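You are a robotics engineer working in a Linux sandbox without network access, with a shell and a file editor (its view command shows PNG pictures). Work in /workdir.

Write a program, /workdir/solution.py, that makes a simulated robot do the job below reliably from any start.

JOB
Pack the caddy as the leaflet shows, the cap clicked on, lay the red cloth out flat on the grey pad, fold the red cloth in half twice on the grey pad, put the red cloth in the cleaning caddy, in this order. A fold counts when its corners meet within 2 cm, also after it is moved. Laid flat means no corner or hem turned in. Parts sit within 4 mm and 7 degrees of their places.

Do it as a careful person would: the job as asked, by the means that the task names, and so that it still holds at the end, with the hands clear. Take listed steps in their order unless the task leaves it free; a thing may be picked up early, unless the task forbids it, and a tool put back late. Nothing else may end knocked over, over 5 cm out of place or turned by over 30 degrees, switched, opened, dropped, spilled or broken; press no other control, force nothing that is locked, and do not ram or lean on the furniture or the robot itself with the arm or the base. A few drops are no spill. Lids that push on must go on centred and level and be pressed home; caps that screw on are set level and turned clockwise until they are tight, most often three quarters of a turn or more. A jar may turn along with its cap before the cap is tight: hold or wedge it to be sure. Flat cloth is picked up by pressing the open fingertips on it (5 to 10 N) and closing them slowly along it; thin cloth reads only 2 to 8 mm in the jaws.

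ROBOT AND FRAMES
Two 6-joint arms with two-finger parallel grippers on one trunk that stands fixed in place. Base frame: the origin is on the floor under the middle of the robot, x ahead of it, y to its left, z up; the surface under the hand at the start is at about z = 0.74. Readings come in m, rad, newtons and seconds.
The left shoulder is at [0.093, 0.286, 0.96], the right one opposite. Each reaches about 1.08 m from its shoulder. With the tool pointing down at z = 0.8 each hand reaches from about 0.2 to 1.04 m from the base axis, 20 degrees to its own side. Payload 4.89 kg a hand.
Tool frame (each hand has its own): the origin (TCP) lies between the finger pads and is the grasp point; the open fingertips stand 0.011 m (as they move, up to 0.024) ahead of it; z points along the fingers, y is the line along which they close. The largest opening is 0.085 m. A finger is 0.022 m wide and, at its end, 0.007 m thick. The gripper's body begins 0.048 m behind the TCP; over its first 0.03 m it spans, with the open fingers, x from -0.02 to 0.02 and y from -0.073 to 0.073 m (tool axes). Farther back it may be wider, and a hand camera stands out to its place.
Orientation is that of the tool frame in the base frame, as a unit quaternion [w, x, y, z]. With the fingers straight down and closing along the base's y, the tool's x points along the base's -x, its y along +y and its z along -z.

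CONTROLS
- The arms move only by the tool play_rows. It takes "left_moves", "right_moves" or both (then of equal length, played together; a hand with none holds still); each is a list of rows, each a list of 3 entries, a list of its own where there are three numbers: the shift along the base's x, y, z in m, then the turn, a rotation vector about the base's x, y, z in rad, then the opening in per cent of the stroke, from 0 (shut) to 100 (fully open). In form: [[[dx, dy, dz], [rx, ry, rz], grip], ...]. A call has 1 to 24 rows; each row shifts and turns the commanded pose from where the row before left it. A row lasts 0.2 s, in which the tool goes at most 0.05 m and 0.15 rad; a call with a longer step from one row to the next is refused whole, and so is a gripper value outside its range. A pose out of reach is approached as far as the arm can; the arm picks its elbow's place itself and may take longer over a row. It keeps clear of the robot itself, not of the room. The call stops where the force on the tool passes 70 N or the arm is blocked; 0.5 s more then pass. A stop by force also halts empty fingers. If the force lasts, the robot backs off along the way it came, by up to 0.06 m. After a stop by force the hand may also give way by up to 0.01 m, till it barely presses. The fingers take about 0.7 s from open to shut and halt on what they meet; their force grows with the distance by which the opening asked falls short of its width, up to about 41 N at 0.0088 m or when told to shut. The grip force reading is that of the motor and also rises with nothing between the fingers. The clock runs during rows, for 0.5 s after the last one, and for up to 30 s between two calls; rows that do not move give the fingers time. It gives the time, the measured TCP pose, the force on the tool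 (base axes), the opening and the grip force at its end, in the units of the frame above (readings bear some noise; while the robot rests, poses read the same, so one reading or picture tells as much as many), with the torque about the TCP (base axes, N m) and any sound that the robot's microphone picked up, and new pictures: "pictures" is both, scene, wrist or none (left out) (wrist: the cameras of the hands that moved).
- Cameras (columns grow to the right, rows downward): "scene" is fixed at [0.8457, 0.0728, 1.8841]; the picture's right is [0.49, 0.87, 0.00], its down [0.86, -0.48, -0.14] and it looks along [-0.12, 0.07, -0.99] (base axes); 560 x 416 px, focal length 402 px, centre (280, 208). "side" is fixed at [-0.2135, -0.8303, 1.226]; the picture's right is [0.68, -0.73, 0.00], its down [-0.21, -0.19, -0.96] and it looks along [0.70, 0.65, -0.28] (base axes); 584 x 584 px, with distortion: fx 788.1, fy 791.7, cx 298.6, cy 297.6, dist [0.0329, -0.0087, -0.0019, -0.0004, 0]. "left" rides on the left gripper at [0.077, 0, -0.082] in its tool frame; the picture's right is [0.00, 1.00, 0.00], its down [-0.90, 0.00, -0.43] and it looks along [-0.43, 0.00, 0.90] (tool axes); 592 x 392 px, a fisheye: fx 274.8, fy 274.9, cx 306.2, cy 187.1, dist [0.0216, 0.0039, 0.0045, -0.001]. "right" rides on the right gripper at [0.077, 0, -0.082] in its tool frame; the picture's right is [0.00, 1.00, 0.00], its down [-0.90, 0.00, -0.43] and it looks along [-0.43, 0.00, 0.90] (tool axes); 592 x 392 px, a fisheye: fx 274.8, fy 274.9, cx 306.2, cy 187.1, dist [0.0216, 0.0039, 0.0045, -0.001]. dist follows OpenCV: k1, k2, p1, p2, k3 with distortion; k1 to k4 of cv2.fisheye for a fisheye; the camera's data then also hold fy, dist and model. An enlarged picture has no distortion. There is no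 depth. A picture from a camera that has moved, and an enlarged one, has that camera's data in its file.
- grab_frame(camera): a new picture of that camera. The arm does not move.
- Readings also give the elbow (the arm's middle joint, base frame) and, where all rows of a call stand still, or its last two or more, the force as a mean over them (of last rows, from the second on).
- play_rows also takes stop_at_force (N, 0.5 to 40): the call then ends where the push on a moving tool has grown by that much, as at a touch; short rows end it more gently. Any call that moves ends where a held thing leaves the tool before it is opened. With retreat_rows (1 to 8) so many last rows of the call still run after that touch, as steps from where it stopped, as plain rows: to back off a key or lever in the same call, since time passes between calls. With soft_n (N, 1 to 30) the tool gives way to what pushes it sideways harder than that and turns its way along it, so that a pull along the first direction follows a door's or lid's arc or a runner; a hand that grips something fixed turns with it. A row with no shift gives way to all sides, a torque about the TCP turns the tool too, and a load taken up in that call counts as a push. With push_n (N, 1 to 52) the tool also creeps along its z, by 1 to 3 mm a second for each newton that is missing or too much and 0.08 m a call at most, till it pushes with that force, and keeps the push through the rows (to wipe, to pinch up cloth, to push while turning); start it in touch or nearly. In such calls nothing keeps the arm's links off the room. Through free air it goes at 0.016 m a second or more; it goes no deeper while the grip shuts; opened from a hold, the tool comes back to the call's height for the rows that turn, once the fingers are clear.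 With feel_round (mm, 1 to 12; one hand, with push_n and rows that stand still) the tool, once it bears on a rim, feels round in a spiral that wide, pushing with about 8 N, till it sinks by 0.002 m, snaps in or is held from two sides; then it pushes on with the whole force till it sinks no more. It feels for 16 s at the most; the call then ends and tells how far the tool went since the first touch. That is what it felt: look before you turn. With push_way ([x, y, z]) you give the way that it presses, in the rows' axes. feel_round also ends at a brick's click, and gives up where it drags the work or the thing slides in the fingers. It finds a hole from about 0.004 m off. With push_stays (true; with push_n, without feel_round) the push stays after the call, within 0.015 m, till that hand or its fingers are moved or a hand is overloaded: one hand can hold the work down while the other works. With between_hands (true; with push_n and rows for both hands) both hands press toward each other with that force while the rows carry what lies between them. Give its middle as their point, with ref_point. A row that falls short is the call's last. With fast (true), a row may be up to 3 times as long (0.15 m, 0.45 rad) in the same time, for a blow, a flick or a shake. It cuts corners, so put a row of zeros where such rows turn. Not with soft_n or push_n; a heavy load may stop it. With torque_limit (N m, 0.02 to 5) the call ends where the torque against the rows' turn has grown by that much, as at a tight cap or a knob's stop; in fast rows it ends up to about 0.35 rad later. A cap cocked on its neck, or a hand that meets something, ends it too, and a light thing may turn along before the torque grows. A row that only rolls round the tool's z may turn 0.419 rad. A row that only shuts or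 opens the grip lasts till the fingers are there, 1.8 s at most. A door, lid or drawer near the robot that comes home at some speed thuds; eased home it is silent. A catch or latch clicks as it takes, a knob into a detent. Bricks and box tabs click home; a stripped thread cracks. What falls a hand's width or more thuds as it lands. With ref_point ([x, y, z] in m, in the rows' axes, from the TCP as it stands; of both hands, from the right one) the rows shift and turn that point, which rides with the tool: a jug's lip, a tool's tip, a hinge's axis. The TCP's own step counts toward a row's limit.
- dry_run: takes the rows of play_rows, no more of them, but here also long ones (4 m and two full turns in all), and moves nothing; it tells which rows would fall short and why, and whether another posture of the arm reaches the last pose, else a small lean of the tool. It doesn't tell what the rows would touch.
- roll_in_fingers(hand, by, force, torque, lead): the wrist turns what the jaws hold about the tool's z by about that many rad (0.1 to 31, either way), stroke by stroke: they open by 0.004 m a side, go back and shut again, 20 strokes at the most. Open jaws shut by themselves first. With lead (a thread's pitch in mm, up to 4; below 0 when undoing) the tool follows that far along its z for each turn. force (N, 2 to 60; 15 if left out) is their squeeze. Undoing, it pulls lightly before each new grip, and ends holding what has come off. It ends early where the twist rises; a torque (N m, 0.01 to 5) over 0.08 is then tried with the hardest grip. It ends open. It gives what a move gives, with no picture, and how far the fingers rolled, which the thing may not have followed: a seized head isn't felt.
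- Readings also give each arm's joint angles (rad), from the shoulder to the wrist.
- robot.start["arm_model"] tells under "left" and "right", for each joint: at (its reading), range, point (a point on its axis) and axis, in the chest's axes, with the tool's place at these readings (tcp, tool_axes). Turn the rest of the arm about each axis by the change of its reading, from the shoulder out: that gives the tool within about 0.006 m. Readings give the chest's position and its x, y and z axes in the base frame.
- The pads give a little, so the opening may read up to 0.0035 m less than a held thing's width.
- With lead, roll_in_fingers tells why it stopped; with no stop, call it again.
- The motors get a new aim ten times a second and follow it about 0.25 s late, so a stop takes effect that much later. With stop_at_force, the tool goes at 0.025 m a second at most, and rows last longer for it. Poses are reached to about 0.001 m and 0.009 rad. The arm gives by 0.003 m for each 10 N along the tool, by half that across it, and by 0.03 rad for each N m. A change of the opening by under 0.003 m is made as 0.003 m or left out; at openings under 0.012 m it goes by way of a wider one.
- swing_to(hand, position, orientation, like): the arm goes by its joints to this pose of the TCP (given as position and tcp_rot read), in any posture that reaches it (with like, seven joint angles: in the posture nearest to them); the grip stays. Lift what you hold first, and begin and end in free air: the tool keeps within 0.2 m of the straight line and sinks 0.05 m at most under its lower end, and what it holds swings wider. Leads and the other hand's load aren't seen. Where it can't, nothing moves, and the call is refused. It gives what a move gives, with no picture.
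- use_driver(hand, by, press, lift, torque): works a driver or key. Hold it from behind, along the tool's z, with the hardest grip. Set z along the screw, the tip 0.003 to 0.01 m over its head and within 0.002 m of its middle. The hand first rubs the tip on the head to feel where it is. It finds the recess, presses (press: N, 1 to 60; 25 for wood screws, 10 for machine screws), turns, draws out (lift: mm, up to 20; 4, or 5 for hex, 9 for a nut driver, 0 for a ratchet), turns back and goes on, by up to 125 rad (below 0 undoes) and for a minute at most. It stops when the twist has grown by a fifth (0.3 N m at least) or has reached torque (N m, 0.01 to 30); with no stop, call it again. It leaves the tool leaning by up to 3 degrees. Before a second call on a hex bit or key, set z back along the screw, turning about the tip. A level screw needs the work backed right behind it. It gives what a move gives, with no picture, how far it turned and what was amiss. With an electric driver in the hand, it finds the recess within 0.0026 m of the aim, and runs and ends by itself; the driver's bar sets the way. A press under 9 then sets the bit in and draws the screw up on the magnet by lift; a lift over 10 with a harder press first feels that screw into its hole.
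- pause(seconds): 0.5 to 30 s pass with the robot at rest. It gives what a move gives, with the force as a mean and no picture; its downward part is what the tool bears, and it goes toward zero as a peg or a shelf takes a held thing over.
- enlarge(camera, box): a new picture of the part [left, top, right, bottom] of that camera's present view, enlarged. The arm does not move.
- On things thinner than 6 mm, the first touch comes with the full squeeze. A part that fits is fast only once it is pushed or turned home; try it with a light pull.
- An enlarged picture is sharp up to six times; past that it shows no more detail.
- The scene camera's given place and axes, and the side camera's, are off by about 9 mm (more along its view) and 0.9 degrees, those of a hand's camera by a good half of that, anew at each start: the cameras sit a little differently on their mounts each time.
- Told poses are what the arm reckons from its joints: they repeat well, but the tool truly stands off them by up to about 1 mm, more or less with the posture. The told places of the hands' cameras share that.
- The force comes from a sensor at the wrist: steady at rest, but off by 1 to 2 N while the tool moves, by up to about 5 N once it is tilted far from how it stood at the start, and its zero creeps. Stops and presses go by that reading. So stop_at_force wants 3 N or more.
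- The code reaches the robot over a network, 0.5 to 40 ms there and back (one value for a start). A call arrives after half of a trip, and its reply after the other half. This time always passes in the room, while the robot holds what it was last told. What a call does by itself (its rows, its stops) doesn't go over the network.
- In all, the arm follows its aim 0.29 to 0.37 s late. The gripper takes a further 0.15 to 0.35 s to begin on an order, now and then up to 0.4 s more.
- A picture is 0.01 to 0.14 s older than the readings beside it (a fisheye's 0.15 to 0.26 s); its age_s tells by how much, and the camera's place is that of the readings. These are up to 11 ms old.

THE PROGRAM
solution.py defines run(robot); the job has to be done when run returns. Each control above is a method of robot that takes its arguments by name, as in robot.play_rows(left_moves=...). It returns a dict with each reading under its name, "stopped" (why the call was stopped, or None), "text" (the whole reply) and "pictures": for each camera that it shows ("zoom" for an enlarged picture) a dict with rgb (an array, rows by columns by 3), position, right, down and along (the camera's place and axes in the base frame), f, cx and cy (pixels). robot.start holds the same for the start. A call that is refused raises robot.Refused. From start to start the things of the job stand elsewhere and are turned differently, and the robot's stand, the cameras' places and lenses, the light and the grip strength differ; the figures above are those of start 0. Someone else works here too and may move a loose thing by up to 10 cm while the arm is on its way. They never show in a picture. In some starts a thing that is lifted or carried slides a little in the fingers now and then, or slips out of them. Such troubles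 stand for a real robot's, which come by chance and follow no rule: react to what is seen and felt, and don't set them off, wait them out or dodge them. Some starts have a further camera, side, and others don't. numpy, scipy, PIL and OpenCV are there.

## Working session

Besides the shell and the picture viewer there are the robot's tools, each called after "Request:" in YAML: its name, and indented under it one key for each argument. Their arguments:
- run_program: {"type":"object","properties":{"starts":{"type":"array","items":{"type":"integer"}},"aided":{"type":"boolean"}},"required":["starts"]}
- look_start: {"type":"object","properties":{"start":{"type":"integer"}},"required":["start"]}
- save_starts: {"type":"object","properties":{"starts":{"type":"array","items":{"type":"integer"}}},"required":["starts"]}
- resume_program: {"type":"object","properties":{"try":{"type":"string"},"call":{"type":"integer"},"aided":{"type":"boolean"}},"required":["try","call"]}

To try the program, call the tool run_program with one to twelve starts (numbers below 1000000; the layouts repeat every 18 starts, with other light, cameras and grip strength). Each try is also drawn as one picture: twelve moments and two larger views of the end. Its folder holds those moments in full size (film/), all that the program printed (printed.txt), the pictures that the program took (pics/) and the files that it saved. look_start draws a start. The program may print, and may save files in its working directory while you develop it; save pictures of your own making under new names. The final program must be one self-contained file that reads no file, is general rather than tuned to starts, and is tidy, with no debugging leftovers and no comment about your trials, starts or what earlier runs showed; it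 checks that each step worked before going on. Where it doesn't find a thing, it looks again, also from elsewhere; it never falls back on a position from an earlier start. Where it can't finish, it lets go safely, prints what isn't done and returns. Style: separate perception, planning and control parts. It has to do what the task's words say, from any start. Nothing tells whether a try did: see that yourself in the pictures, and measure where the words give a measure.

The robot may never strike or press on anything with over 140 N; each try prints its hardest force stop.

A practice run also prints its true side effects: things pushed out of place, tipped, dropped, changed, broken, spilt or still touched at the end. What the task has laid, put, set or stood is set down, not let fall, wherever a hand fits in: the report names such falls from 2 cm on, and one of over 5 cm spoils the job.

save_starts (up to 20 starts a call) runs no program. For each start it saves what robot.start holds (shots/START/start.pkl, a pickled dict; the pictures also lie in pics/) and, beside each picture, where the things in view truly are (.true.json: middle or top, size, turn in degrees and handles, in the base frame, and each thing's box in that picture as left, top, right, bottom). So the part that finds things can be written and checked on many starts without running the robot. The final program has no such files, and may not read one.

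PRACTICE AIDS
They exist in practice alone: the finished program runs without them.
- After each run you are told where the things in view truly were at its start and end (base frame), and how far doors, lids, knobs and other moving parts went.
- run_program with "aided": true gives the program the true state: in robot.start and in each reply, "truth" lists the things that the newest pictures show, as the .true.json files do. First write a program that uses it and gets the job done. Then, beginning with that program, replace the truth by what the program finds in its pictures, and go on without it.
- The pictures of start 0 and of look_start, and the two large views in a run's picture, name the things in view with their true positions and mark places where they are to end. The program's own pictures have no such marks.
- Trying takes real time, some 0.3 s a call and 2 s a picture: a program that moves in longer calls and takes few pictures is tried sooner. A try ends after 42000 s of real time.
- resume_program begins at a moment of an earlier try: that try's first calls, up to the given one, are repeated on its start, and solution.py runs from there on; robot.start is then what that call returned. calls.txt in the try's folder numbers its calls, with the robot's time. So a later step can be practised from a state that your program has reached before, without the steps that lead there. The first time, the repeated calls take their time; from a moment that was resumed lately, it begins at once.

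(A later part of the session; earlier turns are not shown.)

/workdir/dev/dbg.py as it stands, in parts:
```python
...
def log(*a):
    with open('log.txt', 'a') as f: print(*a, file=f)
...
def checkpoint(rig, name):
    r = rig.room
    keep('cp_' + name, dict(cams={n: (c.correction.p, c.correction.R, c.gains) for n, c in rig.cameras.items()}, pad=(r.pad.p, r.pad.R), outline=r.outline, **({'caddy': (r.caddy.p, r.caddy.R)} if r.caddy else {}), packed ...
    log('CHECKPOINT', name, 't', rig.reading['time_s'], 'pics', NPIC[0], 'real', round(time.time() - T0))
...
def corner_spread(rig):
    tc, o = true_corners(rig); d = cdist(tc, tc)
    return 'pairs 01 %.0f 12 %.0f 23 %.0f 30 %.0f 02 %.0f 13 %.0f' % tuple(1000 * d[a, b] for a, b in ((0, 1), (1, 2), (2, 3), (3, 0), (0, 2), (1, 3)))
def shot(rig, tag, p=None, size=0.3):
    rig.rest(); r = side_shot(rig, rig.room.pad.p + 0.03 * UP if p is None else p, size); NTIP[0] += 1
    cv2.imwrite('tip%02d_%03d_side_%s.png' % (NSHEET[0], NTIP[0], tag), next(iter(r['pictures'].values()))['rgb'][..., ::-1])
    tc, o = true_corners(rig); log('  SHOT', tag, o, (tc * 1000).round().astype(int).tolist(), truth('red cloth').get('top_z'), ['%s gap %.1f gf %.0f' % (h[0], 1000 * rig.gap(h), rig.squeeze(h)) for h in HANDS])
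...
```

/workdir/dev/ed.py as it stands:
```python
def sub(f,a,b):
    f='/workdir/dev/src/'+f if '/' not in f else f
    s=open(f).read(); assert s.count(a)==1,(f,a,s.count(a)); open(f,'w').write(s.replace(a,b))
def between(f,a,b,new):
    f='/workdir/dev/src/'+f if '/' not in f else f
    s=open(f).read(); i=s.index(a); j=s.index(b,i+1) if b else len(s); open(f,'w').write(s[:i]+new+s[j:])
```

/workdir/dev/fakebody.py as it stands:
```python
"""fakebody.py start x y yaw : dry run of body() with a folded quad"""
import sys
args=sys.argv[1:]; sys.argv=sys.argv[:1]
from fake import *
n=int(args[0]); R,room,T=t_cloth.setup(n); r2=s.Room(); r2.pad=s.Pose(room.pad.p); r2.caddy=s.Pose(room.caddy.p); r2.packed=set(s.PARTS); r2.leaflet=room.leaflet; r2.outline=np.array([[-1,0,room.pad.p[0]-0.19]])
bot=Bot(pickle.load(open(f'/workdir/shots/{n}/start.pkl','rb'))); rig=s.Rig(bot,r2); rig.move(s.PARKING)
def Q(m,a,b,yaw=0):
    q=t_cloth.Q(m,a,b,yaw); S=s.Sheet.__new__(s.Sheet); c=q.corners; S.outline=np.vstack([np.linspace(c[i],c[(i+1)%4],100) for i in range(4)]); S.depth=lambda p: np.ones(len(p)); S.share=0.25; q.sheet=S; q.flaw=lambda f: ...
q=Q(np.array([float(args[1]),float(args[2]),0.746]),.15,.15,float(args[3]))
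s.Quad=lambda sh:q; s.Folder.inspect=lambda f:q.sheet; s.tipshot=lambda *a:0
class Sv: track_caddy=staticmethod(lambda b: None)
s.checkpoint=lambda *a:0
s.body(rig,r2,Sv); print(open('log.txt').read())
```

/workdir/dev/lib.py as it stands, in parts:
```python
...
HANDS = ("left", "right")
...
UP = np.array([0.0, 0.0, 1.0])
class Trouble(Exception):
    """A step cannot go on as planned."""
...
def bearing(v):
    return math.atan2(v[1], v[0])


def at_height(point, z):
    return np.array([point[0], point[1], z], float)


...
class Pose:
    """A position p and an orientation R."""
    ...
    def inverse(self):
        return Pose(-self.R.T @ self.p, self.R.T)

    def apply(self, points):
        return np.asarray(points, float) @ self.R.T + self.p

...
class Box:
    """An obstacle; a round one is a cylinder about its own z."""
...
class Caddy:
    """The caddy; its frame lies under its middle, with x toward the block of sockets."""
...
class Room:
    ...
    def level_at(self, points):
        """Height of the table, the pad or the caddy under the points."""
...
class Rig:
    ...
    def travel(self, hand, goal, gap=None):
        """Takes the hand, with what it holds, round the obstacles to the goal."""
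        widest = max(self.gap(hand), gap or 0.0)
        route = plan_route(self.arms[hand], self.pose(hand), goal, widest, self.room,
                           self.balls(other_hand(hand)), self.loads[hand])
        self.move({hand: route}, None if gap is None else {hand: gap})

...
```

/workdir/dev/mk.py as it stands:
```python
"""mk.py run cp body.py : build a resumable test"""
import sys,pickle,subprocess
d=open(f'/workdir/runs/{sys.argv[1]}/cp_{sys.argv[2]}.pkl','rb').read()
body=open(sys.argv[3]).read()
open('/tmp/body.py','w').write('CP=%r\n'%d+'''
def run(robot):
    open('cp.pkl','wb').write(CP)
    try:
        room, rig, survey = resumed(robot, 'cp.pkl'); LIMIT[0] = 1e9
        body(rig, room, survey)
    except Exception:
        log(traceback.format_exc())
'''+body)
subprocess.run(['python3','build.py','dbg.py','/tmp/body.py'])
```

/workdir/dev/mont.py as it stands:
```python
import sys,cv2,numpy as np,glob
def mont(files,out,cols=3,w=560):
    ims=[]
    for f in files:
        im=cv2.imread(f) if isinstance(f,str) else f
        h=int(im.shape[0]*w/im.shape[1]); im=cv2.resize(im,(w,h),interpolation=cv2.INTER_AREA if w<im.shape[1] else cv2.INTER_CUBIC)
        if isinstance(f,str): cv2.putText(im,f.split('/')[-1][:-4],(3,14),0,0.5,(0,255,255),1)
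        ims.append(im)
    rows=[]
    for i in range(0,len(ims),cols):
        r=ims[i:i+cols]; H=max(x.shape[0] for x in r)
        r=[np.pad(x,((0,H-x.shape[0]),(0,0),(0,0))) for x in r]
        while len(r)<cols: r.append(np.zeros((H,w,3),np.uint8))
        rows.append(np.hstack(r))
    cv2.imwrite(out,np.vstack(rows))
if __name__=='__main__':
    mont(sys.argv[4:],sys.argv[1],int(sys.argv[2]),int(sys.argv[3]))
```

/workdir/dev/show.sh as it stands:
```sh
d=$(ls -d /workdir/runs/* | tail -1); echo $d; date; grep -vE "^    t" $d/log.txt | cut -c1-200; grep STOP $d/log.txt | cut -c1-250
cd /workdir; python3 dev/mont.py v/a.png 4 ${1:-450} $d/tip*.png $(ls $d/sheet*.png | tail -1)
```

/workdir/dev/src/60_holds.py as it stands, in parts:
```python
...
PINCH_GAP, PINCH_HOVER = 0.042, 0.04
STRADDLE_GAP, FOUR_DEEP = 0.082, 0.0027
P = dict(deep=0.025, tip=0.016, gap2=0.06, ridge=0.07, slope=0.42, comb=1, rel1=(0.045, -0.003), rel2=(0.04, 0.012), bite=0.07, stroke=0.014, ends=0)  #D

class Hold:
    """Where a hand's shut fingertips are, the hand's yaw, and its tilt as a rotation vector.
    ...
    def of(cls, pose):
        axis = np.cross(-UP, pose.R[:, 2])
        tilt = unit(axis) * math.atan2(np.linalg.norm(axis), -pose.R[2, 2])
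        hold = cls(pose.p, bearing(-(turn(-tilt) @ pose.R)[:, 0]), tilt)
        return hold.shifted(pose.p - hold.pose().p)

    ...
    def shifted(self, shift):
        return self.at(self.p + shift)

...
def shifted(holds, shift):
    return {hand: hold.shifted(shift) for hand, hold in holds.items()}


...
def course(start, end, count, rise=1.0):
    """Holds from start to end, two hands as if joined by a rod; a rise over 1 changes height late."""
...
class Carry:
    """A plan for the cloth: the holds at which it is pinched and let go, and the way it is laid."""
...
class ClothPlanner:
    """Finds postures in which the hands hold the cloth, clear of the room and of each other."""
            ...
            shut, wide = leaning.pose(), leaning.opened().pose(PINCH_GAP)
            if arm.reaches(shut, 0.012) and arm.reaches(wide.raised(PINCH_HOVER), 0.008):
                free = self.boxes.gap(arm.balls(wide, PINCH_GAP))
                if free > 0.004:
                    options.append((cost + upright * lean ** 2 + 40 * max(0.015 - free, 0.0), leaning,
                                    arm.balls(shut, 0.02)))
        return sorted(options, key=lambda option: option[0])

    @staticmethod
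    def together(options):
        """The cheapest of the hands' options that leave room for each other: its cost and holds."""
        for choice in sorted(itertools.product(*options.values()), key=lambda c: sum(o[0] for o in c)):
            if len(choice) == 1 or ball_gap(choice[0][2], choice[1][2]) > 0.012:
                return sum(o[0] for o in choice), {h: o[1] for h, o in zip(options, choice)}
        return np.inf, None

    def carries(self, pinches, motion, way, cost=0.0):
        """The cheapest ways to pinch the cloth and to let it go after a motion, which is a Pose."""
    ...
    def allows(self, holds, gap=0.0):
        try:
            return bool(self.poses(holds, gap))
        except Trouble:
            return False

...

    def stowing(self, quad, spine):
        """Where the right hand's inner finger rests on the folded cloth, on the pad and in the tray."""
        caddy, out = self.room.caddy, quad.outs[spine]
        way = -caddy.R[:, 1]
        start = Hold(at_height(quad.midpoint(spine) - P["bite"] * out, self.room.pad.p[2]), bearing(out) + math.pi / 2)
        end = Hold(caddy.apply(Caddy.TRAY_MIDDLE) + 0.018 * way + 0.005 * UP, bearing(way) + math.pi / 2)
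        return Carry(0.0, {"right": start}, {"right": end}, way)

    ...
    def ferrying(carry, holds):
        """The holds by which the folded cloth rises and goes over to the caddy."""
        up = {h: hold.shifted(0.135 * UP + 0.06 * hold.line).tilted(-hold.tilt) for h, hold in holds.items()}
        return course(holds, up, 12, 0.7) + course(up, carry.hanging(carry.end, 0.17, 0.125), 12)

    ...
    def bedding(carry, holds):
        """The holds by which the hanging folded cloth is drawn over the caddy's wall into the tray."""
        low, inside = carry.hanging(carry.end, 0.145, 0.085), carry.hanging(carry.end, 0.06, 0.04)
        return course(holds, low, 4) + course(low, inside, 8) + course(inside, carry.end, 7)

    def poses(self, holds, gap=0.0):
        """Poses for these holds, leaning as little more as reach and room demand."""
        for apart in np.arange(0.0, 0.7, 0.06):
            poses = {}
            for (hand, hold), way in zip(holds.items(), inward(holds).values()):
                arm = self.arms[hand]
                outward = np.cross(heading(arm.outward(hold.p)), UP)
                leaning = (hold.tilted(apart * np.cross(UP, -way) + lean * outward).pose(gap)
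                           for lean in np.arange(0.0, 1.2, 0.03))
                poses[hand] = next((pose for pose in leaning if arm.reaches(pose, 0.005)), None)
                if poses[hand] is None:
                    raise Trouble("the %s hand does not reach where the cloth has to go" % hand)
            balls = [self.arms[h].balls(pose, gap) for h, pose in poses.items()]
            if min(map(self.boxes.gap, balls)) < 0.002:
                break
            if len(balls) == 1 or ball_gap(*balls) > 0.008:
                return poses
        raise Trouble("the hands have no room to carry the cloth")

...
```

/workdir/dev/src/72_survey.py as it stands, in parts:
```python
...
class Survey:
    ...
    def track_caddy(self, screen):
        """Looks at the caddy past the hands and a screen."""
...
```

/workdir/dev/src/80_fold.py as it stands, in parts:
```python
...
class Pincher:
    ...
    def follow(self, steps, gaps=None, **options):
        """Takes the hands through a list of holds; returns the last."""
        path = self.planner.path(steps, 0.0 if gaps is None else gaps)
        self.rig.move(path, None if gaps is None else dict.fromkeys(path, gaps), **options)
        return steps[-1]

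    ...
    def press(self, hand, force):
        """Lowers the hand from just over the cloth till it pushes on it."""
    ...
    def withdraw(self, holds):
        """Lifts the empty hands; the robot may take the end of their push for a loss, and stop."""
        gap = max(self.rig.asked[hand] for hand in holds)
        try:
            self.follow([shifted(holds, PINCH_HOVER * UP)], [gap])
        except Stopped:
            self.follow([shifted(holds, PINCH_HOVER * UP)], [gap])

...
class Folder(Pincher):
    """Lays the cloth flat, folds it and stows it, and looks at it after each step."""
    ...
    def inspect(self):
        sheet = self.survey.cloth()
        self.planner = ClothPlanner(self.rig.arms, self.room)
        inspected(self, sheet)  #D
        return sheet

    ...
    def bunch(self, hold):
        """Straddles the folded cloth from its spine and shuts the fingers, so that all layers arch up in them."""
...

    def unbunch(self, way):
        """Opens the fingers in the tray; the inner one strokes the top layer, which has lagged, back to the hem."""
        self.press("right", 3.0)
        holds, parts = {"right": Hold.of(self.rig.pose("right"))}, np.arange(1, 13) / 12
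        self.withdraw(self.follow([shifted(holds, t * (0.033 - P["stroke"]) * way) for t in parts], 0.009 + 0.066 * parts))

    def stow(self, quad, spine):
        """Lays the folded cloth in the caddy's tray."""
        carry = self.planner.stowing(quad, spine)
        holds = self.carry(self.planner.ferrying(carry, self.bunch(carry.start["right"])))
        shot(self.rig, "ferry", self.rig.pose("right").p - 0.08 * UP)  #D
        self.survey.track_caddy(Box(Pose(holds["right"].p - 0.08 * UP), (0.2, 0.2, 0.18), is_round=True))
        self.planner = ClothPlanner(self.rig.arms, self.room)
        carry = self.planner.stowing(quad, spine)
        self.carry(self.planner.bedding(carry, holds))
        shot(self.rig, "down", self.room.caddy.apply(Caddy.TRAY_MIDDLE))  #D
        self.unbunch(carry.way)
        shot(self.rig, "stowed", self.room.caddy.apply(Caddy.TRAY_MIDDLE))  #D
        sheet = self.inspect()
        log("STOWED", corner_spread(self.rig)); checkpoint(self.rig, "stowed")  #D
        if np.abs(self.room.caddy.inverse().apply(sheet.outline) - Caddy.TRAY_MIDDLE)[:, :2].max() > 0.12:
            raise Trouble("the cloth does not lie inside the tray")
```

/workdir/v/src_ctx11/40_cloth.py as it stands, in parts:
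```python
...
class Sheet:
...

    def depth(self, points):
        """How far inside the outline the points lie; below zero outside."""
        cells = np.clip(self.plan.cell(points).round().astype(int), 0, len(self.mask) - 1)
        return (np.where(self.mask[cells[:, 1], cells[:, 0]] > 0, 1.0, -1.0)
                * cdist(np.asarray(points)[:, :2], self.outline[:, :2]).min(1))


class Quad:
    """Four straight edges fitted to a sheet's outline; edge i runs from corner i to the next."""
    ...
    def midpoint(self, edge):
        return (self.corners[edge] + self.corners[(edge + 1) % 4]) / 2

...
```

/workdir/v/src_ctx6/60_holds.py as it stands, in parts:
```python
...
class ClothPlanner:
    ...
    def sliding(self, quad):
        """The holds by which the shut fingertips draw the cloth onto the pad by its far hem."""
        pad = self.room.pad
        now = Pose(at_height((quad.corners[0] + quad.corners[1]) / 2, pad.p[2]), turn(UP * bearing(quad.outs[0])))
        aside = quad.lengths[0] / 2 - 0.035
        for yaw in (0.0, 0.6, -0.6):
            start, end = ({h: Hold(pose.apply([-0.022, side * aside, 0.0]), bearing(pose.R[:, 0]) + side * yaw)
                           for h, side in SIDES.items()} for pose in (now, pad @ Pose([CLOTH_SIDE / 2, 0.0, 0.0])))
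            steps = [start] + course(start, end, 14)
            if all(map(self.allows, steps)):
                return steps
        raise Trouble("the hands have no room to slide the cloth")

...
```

View /workdir/v/a.png

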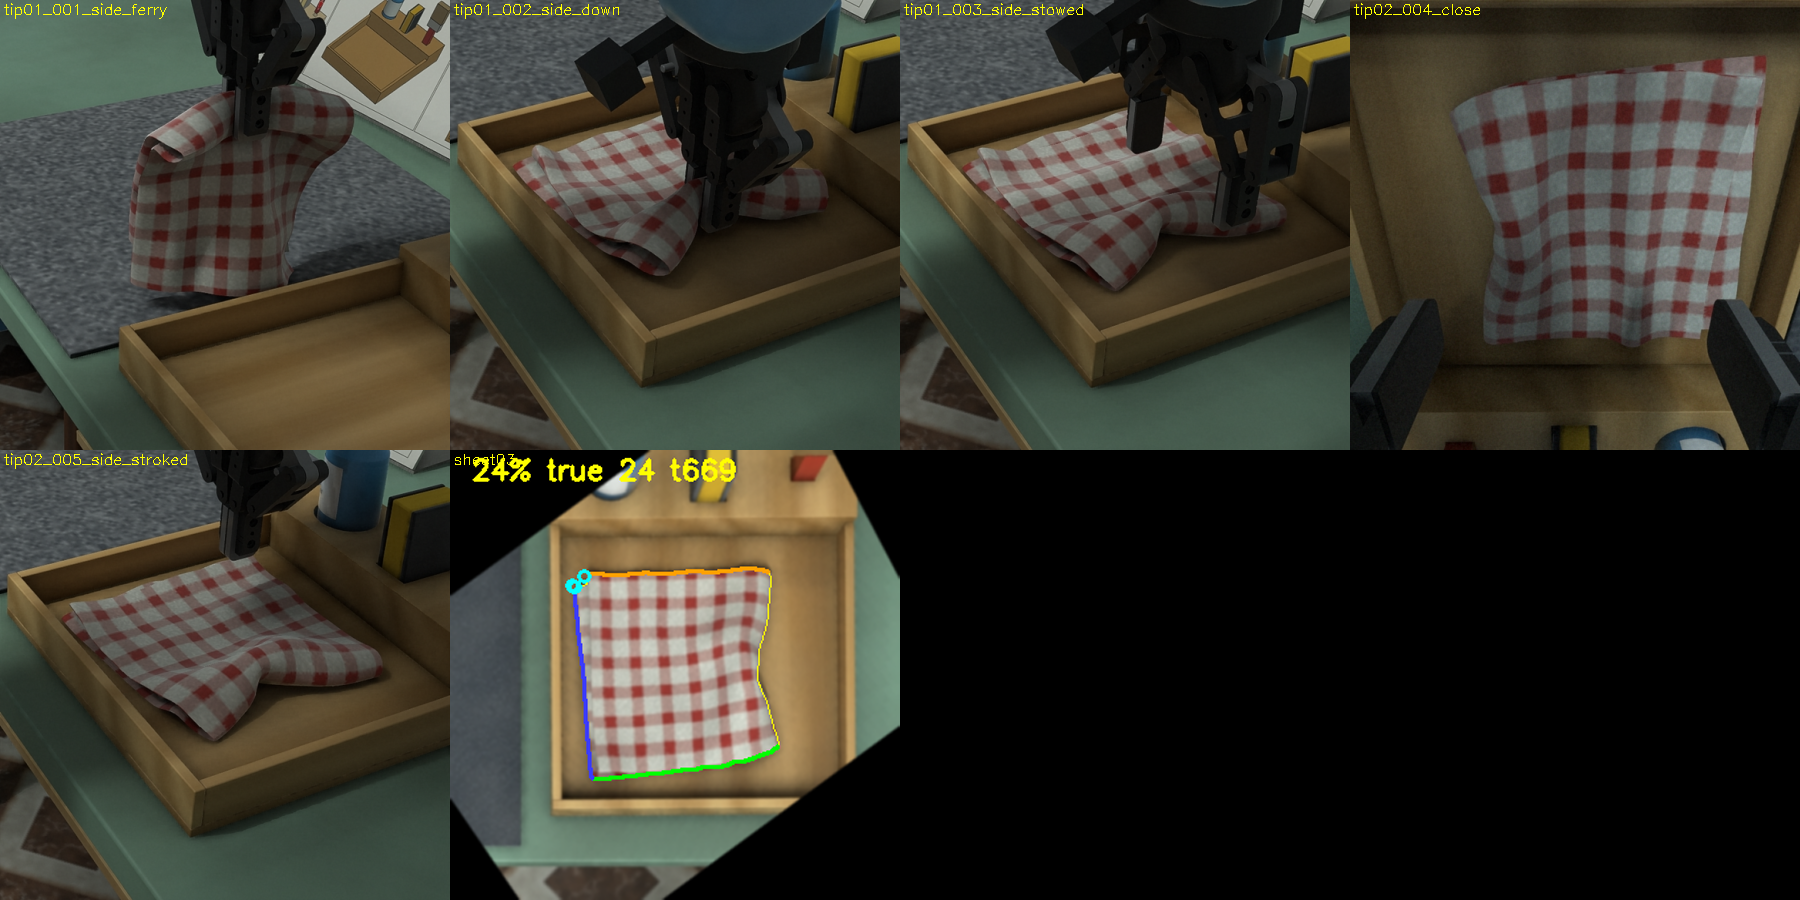

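```bash
cd /workdir/dev; cat > /tmp/p2.py <<'EOF'
from ed import *
between('80_fold.py','    def unbunch(self, way):',None,'''    def unbunch(self, way):
        """Opens the fingers in the tray as they were shut, and presses down what is left of the arch."""
        self.press("right", 3.0)
        holds, parts = {"right": Hold.of(self.rig.pose("right"))}, np.arange(1, 13) / 12
        self.withdraw(self.follow([shifted(holds, 0.024 * t * way) for t in parts], 0.009 + 0.06 * parts))
        shot(self.rig, "opened", self.room.caddy.apply(Caddy.TRAY_MIDDLE))  #D
        self.stroke(holds["right"].p + P["apex"] * way, 0.004 * way)

    def stroke(self, point, run):
        """Presses the shut fingertips lightly on the folded cloth and draws its top layer along."""
        holds = self.planner.stroking(point, run)
        for hand, pose in self.planner.poses(shifted(holds, PINCH_HOVER * UP)).items():
            self.rig.travel(hand, pose, 0.0)
            self.follow(course(shifted(holds, PINCH_HOVER * UP), shifted(holds, 0.009 * UP), 4))
            self.press(hand, 3.0)
            holds = {hand: Hold.of(self.rig.pose(hand))}
        self.withdraw(self.follow(course(holds, shifted(holds, run), 6) + [shifted(holds, run)]))

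    def even_out(self, way, side):
        """Strokes the top layer from the spine, which lies this way, till it shows at the corners; returns the Quad."""
        quad = Quad(self.inspect())
        corner = max(quad.corners, key=lambda point: point @ (side - way))
        before, point, gained = quad.sheet.reach(corner - 0.03 * side, -way), corner + 0.05 * way - 0.035 * side, 0.0
        for run in (0.014, 0.009, 0.009, 0.009):
            self.stroke(point, -run * way)
            quad = Quad(self.inspect())
            gained = quad.sheet.reach(corner - 0.03 * side, -way) - before
            log("  EVEN gained %.1f" % (1000 * gained), corner_spread(self.rig))  #D
            if gained > 0.0025:
                break
        if gained > 0.005:
            self.stroke(point - 0.01 * way, (min(gained, 0.014) + 0.001) * way)
            quad = Quad(self.inspect())
        return quad

    def stow(self, quad, open_side):
        """Lays the folded cloth in the caddy's tray; its corners lie to the left (1) or right (-1) of its spine."""
        carry = self.planner.stowing(quad)
        holds = self.carry(self.planner.ferrying(carry, self.bunch(carry.start["right"])))
        shot(self.rig, "ferry", self.rig.pose("right").p - 0.08 * UP)  #D
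        self.survey.track_caddy(Box(Pose(holds["right"].p - 0.08 * UP), (0.2, 0.2, 0.18), is_round=True))
        self.planner = ClothPlanner(self.rig.arms, self.room)
        carry = self.planner.stowing(quad)
        self.carry(self.planner.bedding(carry, holds))
        self.unbunch(carry.way)
        shot(self.rig, "stowed", self.room.caddy.apply(Caddy.TRAY_MIDDLE))  #D
        quad = self.even_out(carry.way, open_side * np.cross(UP, carry.way))
        shot(self.rig, "even", self.room.caddy.apply(Caddy.TRAY_MIDDLE))  #D
        log("STOWED", corner_spread(self.rig)); checkpoint(self.rig, "stowed")  #D
        if np.abs(self.room.caddy.inverse().apply(quad.sheet.outline) - Caddy.TRAY_MIDDLE)[:, :2].max() > 0.12:
            raise Trouble("the cloth does not lie inside the tray")
''')
sub('60_holds.py','def stowing(self, quad, spine):','def stowing(self, quad):')
sub('60_holds.py','quad.outs[spine]\n        way = -caddy','quad.outs[0]\n        way = -caddy')
sub('60_holds.py','quad.midpoint(spine) - P["bite"]','quad.midpoint(0) - P["bite"]')
sub('60_holds.py','bite=0.07, stroke=0.014','bite=0.07, apex=0.035')
sub('60_holds.py','    def poses(self, holds, gap=0.0):','''    def stroking(self, point, run):
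        """The hold at which the shut fingertips of one hand can be set on a point and drawn along."""
        point = at_height(point, self.room.level_at(point))
        for hand, yaw in itertools.product(HANDS[::-1], (0.0, 0.8, -0.8, 1.6, -1.6)):
            holds = {hand: Hold(point, yaw)}
            if self.allows(holds) and self.allows(shifted(holds, run)):
                return holds
        raise Trouble("the hands have no room to smooth the cloth")

    def poses(self, holds, gap=0.0):''')
sub('40_cloth.py','''    def depth(self, points):''','''    def reach(self, point, way):
        """How far the outline reaches this way, over a hand's breadth round the line through a point."""
        along, across = (self.outline - point) @ way, (self.outline - point) @ np.cross(UP, way)
        near = along[(np.abs(across) < 0.018) & (np.abs(along) < 0.05)]
        return near.mean() if len(near) else math.inf

    def depth(self, points):''')
EOF
PYTHONPATH=. python3 /tmp/p2.py
cat > b_q.py <<'EOF'
def body(rig, room, survey):
    f = Folder(rig, room, survey)
    f.stow(Quad(f.inspect()), 1)
EOF
sed -i 's/S.share=0.25; q.sheet=S/S.share=0.25; S.reach=lambda *a: 0.0; q.sheet=S/' fakebody.py
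python3 mk.py 031_start9 fold2 b_q.py; python3 fakebody.py 9 0.752 -0.018 -0.16 2>&1 | tail -4 | cut -c1-200; tail -22 /tmp/fk/log.txt | cut -c1-150
```

```text
3104 lines
    ~~~~~~^^^^^^^^^^^^^^^^^^^^^^
  File "/workdir/solution.py", line 2879, in stow
    raise Trouble("the cloth does not lie inside the tray")
solution.Trouble: the cloth does not lie inside the tray
    t45.0 1  r [ 0.803  -0.0059  0.808 ] gap 8.0 gf 0 F [0 0 0]  
    t46.3 4  r [ 0.803  -0.0059  0.777 ] gap 8.0 gf 0 F [0 0 0]  
    t48.0 6 {'push_n': 3.0} r [ 0.803  -0.0059  0.777 ] gap 8.0 gf 0 F [0. 0. 3.]  
  press right 0
    t49.9 7  r [0.803  0.0031 0.777 ] gap 8.0 gf 0 F [0 0 0]  
    t50.6 1  r [0.803  0.0031 0.817 ] gap 8.0 gf 0 F [0 0 0]  
  EVEN gained 0.0 0
    t51.3 1  r [ 0.803  -0.0059  0.808 ] gap 8.0 gf 0 F [0 0 0]  
    t52.6 4  r [ 0.803  -0.0059  0.777 ] gap 8.0 gf 0 F [0 0 0]  
    t54.3 6 {'push_n': 3.0} r [ 0.803  -0.0059  0.777 ] gap 8.0 gf 0 F [0. 0. 3.]  
  press right 0
    t56.2 7  r [0.803  0.0031 0.777 ] gap 8.0 gf 0 F [0 0 0]  
    t56.9 1  r [0.803  0.0031 0.817 ] gap 8.0 gf 0 F [0 0 0]  
  EVEN gained 0.0 0
    t57.6 1  r [ 0.803  -0.0059  0.808 ] gap 8.0 gf 0 F [0 0 0]  
    t58.9 4  r [ 0.803  -0.0059  0.777 ] gap 8.0 gf 0 F [0 0 0]  
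    t60.6 6 {'push_n': 3.0} r [ 0.803  -0.0059  0.777 ] gap 8.0 gf 0 F [0. 0. 3.]  
  press right 0
    t62.5 7  r [0.803  0.0031 0.777 ] gap 8.0 gf 0 F [0 0 0]  
    t63.2 1  r [0.803  0.0031 0.817 ] gap 8.0 gf 0 F [0 0 0]  
  EVEN gained 0.0 0
STOWED 0
```

Request:
resume_program:
  try: "031_start9"
  call: 315
  aided: true

```text
start 9: the program ran to its end; ended at 698 s after 63 calls; force stops 0; side effects: none; picture: runs/040_start9/film.png
truly, at the start (base frame, m): mister bottle middle [0.864, 0.343, 0.803], turned -60.0 degrees; felt eraser middle [0.842, 0.197, 0.782], turned 113.0 degrees; dusting brush middle [0.662, 0.276, 0.748], turned -7.0 degrees; mister cap middle [1.002, 0.327, 0.756], turned -127.0 degrees; red cloth middle [0.768, 0.305, 0.764], its own corners [[0.742, 0.409, 0.749], [0.796, 0.337, 0.746], [0.712, 0.2, 0.741], [0.725, 0.36, 0.756]], 24% lying open; grey pad top [0.78, -0.035, 0.744], turned -90.0 degrees; cleaning caddy top [0.739, -0.345, 0.746], turned -90.0 degrees; cleaning caddy middle [0.77, -0.345, 0.761], turned -90.0 degrees
truly, at the end (base frame, m): mister bottle middle [0.872, -0.279, 0.811], turned 175.0 degrees; felt eraser middle [0.87, -0.348, 0.79], turned 90.0 degrees; dusting brush middle [0.872, -0.418, 0.816], turned 90.0 degrees; mister cap middle [0.872, -0.279, 0.864], turned -122.0 degrees; red cloth middle [0.735, -0.331, 0.752], its own corners [[0.798, -0.254, 0.747], [0.799, -0.256, 0.749], [0.794, -0.252, 0.749], [0.799, -0.267, 0.756]], 24% lying open; grey pad top [0.78, -0.035, 0.744], turned -90.0 degrees; cleaning caddy top [0.734, -0.347, 0.746], turned -90.0 degrees
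```

```bash
sh /workdir/dev/show.sh; cd /workdir; python3 dev/mont.py v/a.png 4 450 runs/040_start9/tip*.png runs/040_start9/sheet0[2-9].png
```

```text
/workdir/runs/040_start9
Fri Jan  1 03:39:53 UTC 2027
overview caddy  heap (array([ 0.7536, -0.019 ,  0.7697]), array([0.0743, 0.0736, 0.03  ]))
SHEET 1  area 0.259 true 0.26 [[694, 66, 745], [689, 63, 745], [687, 62, 746], [694, 65, 754]] hems ['154/149', '149/133', '148/131', '145/116'] t602 real 6
  QUAD [[814, -101], [839, 44], [688, 67], [666, -82]] len [147. 153. 150. 150.] blunt [3. 1. 4. 2.] dents [2. 3. 2. 2.] bulge 2
  press right F 8.8 off 19 z 0.7455
  PINCHED ['r gap 10.4 gf 19']
  SHOT ferry 0.09 [[781, -190, 752], [780, -180, 757], [782, -178, 758], [783, -167, 775]] 0.902 ['l gap 21.6 gf 0', 'r gap 5.2 gf 21']
  tracked 0.95 err [-0.9 -1.1  0. ] yaw 0.5/-90.0
  press right F 3.0 off 23 z 0.7527
  SHOT opened 0.23 [[798, -255, 747], [798, -259, 749], [796, -258, 751], [798, -272, 757]] 0.78 ['l gap 21.6 gf 0', 'r gap 68.8 gf 0']
  press right F 0.8 off -30 z 0.7460
  SHOT stowed 0.23 [[798, -255, 747], [798, -259, 749], [796, -258, 751], [798, -272, 757]] 0.78 ['l gap 21.6 gf 0', 'r gap 0.0 gf 16']
overview caddy err [-0.7 -1.6 -0.5] yaw 0.6/-90.0 heap (array([ 0.7311, -0.3349,  0.7697]), array([0.0732, 0.0736, 0.03  ]))
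SHEET 2  area 0.231 true 0.23 [[798, -255, 747], [798, -259, 749], [796, -258, 751], [798, -272, 757]] hems ['153/99', '72/51'] t659 real 292
  QUAD [[811, -401], [799, -256], [653, -269], [667, -404]] len [146. 147. 136. 144.] blunt [5. 3. 2. 2.] dents [ 4.  2.  2. 11.] bulge 5
  press right F 3.8 off 16 z 0.7495
overview caddy err [-0.7 -1.6 -0.5] yaw 0.6/-90.0 heap (array([ 0.7296, -0.33  ,  0.7697]), array([0.0729, 0.0733, 0.03  ]))
SHEET 3  area 0.233 true 0.24 [[798, -254, 747], [799, -256, 749], [793, -248, 747], [799, -262, 757]] hems ['142/131', '157/115', '138/62', '85/59'] t678 real 359
  QUAD [[808, -398], [800, -248], [653, -271], [666, -405]] len [150. 149. 135. 142.] blunt [2. 7. 0. 3.] dents [ 5.  5.  3. 10.] bulge 4
  EVEN gained 6.2 pairs 01 3 12 10 23 18 30 13 02 8 13 10
  press right F 2.9 off -0 z 0.7496
overview caddy err [-0.7 -1.6 -0.5] yaw 0.6/-90.0 heap (array([ 0.7309, -0.3314,  0.7697]), array([0.0731, 0.0729, 0.03  ]))
SHEET 4  area 0.233 true 0.24 [[798, -254, 747], [799, -256, 749], [794, -252, 749], [799, -267, 756]] hems ['142/128', '155/109', '137/54', '65/47'] t695 real 431
  QUAD [[809, -399], [800, -252], [653, -270], [667, -405]] len [148. 148. 136. 142.] blunt [2. 6. 1. 3.] dents [ 4.  4.  2. 10.] bulge 4
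  SHOT even 0.24 [[798, -254, 747], [799, -256, 749], [794, -252, 749], [799, -267, 756]] 0.778 ['l gap 21.6 gf 0', 'r gap 0.0 gf 17']
STOWED pairs 01 3 12 6 23 17 30 16 02 5 13 13
CHECKPOINT stowed t 697.5 pics 13 real 433
```

View /workdir/v/a.png

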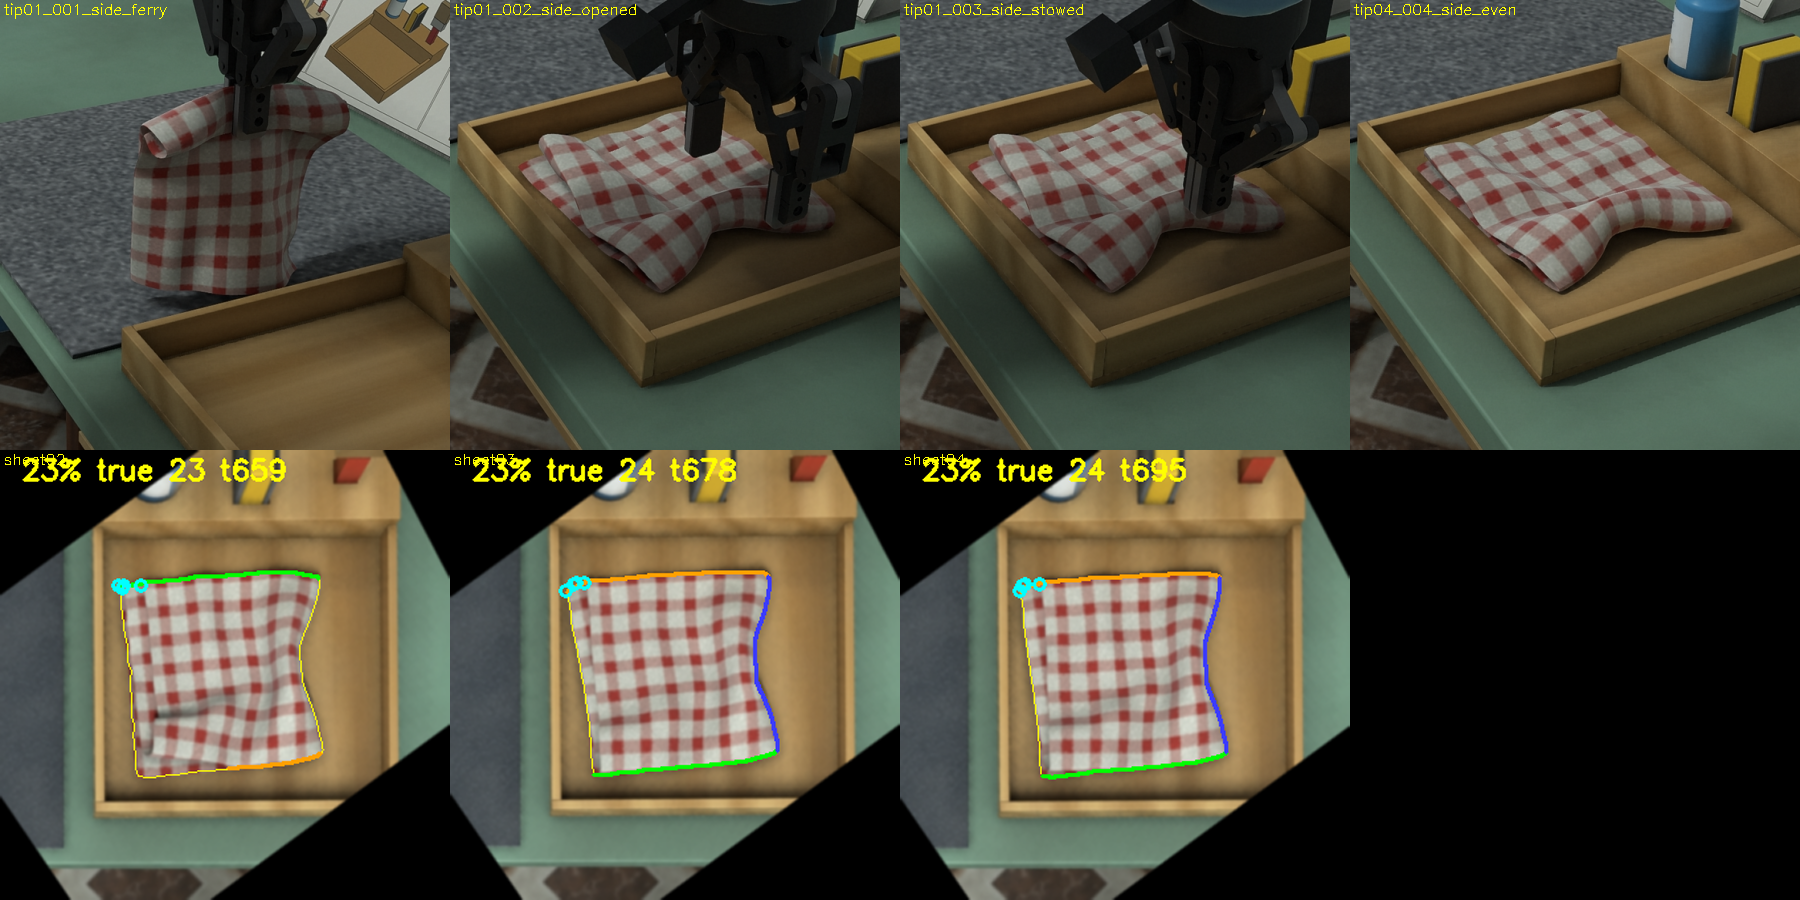

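```bash
cd /workdir/dev; cat > /tmp/p3.py <<'EOF'
from ed import *
between('60_holds.py','    def stowing(self, quad):','    @staticmethod\n    def straddling','''    def stowing(self, quad, open_side):
        """Where the right hand's inner finger rests on the folded cloth, on the pad and in the tray."""
        caddy, out = self.room.caddy, quad.outs[0]
        way, aside = -caddy.R[:, 1], P["aside"] * open_side * UP
        start = at_height(quad.midpoint(0) - P["bite"] * out + np.cross(aside, out), self.room.pad.p[2])
        end = caddy.apply(Caddy.TRAY_MIDDLE) + 0.018 * way + np.cross(aside, way) + 0.005 * UP
        return Carry(0.0, {"right": Hold(start, bearing(out) + math.pi / 2)},
                     {"right": Hold(end, bearing(way) + math.pi / 2)}, way)

''')
sub('60_holds.py','apex=0.035','apex=0.02, aside=0.038')
s=open('src/80_fold.py').read().replace('self.planner.stowing(quad)','self.planner.stowing(quad, open_side)'); open('src/80_fold.py','w').write(s)
sub('80_fold.py','''        self.unbunch(carry.way)
''','''        shot(self.rig, "down", self.room.caddy.apply(Caddy.TRAY_MIDDLE))  #D
        self.unbunch(carry.way)
''')
EOF
PYTHONPATH=. python3 /tmp/p3.py
cat > b_q.py <<'EOF'
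def body(rig, room, survey):
    f = Folder(rig, room, survey)
    f.even_out = lambda *a: Quad(f.inspect())
    f.stow(Quad(f.inspect()), 1)
EOF
python3 mk.py 031_start9 fold2 b_q.py; python3 fakebody.py 9 0.752 -0.018 -0.16 2>&1 | tail -4 | cut -c1-200; tail -12 /tmp/fk/log.txt | cut -c1-150
```

```text
3107 lines
    ~~~~~~^^^^^^^^^^^^^^^^^^^^^^
  File "/workdir/solution.py", line 2881, in stow
    raise Trouble("the cloth does not lie inside the tray")
solution.Trouble: the cloth does not lie inside the tray
    t24.6 19  r [ 0.777 -0.363  0.775] gap 8.0 gf 0 F [0 0 0]  
    t26.3 6 {'push_n': 3.0} r [ 0.777 -0.363  0.775] gap 8.0 gf 0 F [0. 0. 3.]  
  press right 0
    t29.2 12  r [ 0.777  -0.387   0.7671] gap 69.0 gf 0 F [0 0 0]  
    t29.9 1  r [ 0.777  -0.387   0.8071] gap 69.0 gf 0 F [0 0 0]  
    t30.6 1  r [ 0.777 -0.383  0.81 ] gap 8.0 gf 0 F [0 0 0]  
    t31.9 4  r [ 0.777 -0.383  0.779] gap 8.0 gf 0 F [0 0 0]  
    t33.6 6 {'push_n': 3.0} r [ 0.777 -0.383  0.779] gap 8.0 gf 0 F [0. 0. 3.]  
  press right 0
    t35.5 7  r [ 0.777 -0.387  0.779] gap 8.0 gf 0 F [0 0 0]  
    t36.2 1  r [ 0.777 -0.387  0.819] gap 8.0 gf 0 F [0 0 0]  
STOWED 0
```

Request:
resume_program:
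  try: "031_start9"
  call: 315
  aided: true

```text
start 9: the program ran to its end; ended at 661 s after 42 calls; force stops 0; side effects: none; picture: runs/041_start9/film.png
truly, at the start (base frame, m): mister bottle middle [0.864, 0.343, 0.803], turned -60.0 degrees; felt eraser middle [0.842, 0.197, 0.782], turned 113.0 degrees; dusting brush middle [0.662, 0.276, 0.748], turned -7.0 degrees; mister cap middle [1.002, 0.327, 0.756], turned -127.0 degrees; red cloth middle [0.768, 0.305, 0.764], its own corners [[0.742, 0.409, 0.749], [0.796, 0.337, 0.746], [0.712, 0.2, 0.741], [0.725, 0.36, 0.756]], 24% lying open; grey pad top [0.78, -0.035, 0.744], turned -90.0 degrees; cleaning caddy top [0.739, -0.345, 0.746], turned -90.0 degrees; cleaning caddy middle [0.77, -0.345, 0.761], turned -90.0 degrees
truly, at the end (base frame, m): mister bottle middle [0.872, -0.279, 0.811], turned 175.0 degrees; felt eraser middle [0.87, -0.349, 0.79], turned 90.0 degrees; dusting brush middle [0.872, -0.418, 0.816], turned 90.0 degrees; mister cap middle [0.872, -0.279, 0.864], turned -122.0 degrees; red cloth middle [0.743, -0.327, 0.751], its own corners [[0.82, -0.267, 0.747], [0.818, -0.267, 0.749], [0.823, -0.269, 0.748], [0.827, -0.286, 0.755]], 26% lying open; grey pad top [0.78, -0.035, 0.744], turned -90.0 degrees; cleaning caddy top [0.734, -0.347, 0.746], turned -90.0 degrees
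```

```bash
sh /workdir/dev/show.sh 600
```

```text
/workdir/runs/041_start9
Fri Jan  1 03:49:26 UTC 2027
overview caddy  heap (array([ 0.7536, -0.019 ,  0.7697]), array([0.0743, 0.0736, 0.03  ]))
SHEET 1  area 0.259 true 0.26 [[694, 66, 745], [689, 63, 745], [687, 62, 746], [694, 65, 754]] hems ['154/149', '149/133', '148/131', '145/116'] t602 real 9
  QUAD [[814, -101], [839, 44], [688, 67], [666, -82]] len [147. 153. 150. 150.] blunt [3. 1. 4. 2.] dents [2. 3. 2. 2.] bulge 2
  press right F 7.9 off 40 z 0.7455
  PINCHED ['r gap 11.5 gf 20']
  SHOT ferry 0.09 [[821, -201, 772], [813, -196, 769], [815, -195, 771], [814, -185, 786]] 0.899 ['l gap 21.6 gf 0', 'r gap 8.5 gf 19']
  tracked 1.0 err [-0.7 -1.4 -0.1] yaw 0.6/-90.0
  SHOT down 0.22 [[820, -267, 747], [818, -267, 749], [823, -270, 749], [826, -290, 756]] 0.782 ['l gap 21.6 gf 0', 'r gap 8.5 gf 20']
  press right F 3.0 off 27 z 0.7520
  SHOT opened 0.25 [[820, -267, 747], [818, -267, 749], [823, -269, 749], [827, -288, 755]] 0.774 ['l gap 21.6 gf 0', 'r gap 68.8 gf 0']
  press right F 3.1 off -0 z 0.7519
  SHOT stowed 0.26 [[820, -267, 747], [818, -267, 749], [823, -269, 748], [827, -286, 755]] 0.767 ['l gap 21.6 gf 0', 'r gap 0.0 gf 17']
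overview caddy err [-0.7 -1.6 -0.5] yaw 0.6/-90.0 heap (array([ 0.741 , -0.3276,  0.7697]), array([0.073 , 0.0768, 0.03  ]))
SHEET 2  area 0.255 true 0.26 [[820, -267, 747], [818, -267, 749], [823, -269, 748], [827, -286, 755]] hems ['141/121', '123/99', '150/67', '106/66'] t659 real 374
  QUAD [[805, -409], [830, -269], [673, -244], [659, -393]] len [142. 159. 150. 147.] blunt [3. 8. 5. 4.] dents [6. 6. 3. 2.] bulge 2
  SHOT even 0.26 [[820, -267, 747], [818, -267, 749], [823, -269, 748], [827, -286, 755]] 0.767 ['l gap 21.6 gf 0', 'r gap 0.0 gf 16']
STOWED pairs 01 3 12 5 23 19 30 22 02 4 13 22
CHECKPOINT stowed t 661.0 pics 7 real 377
```

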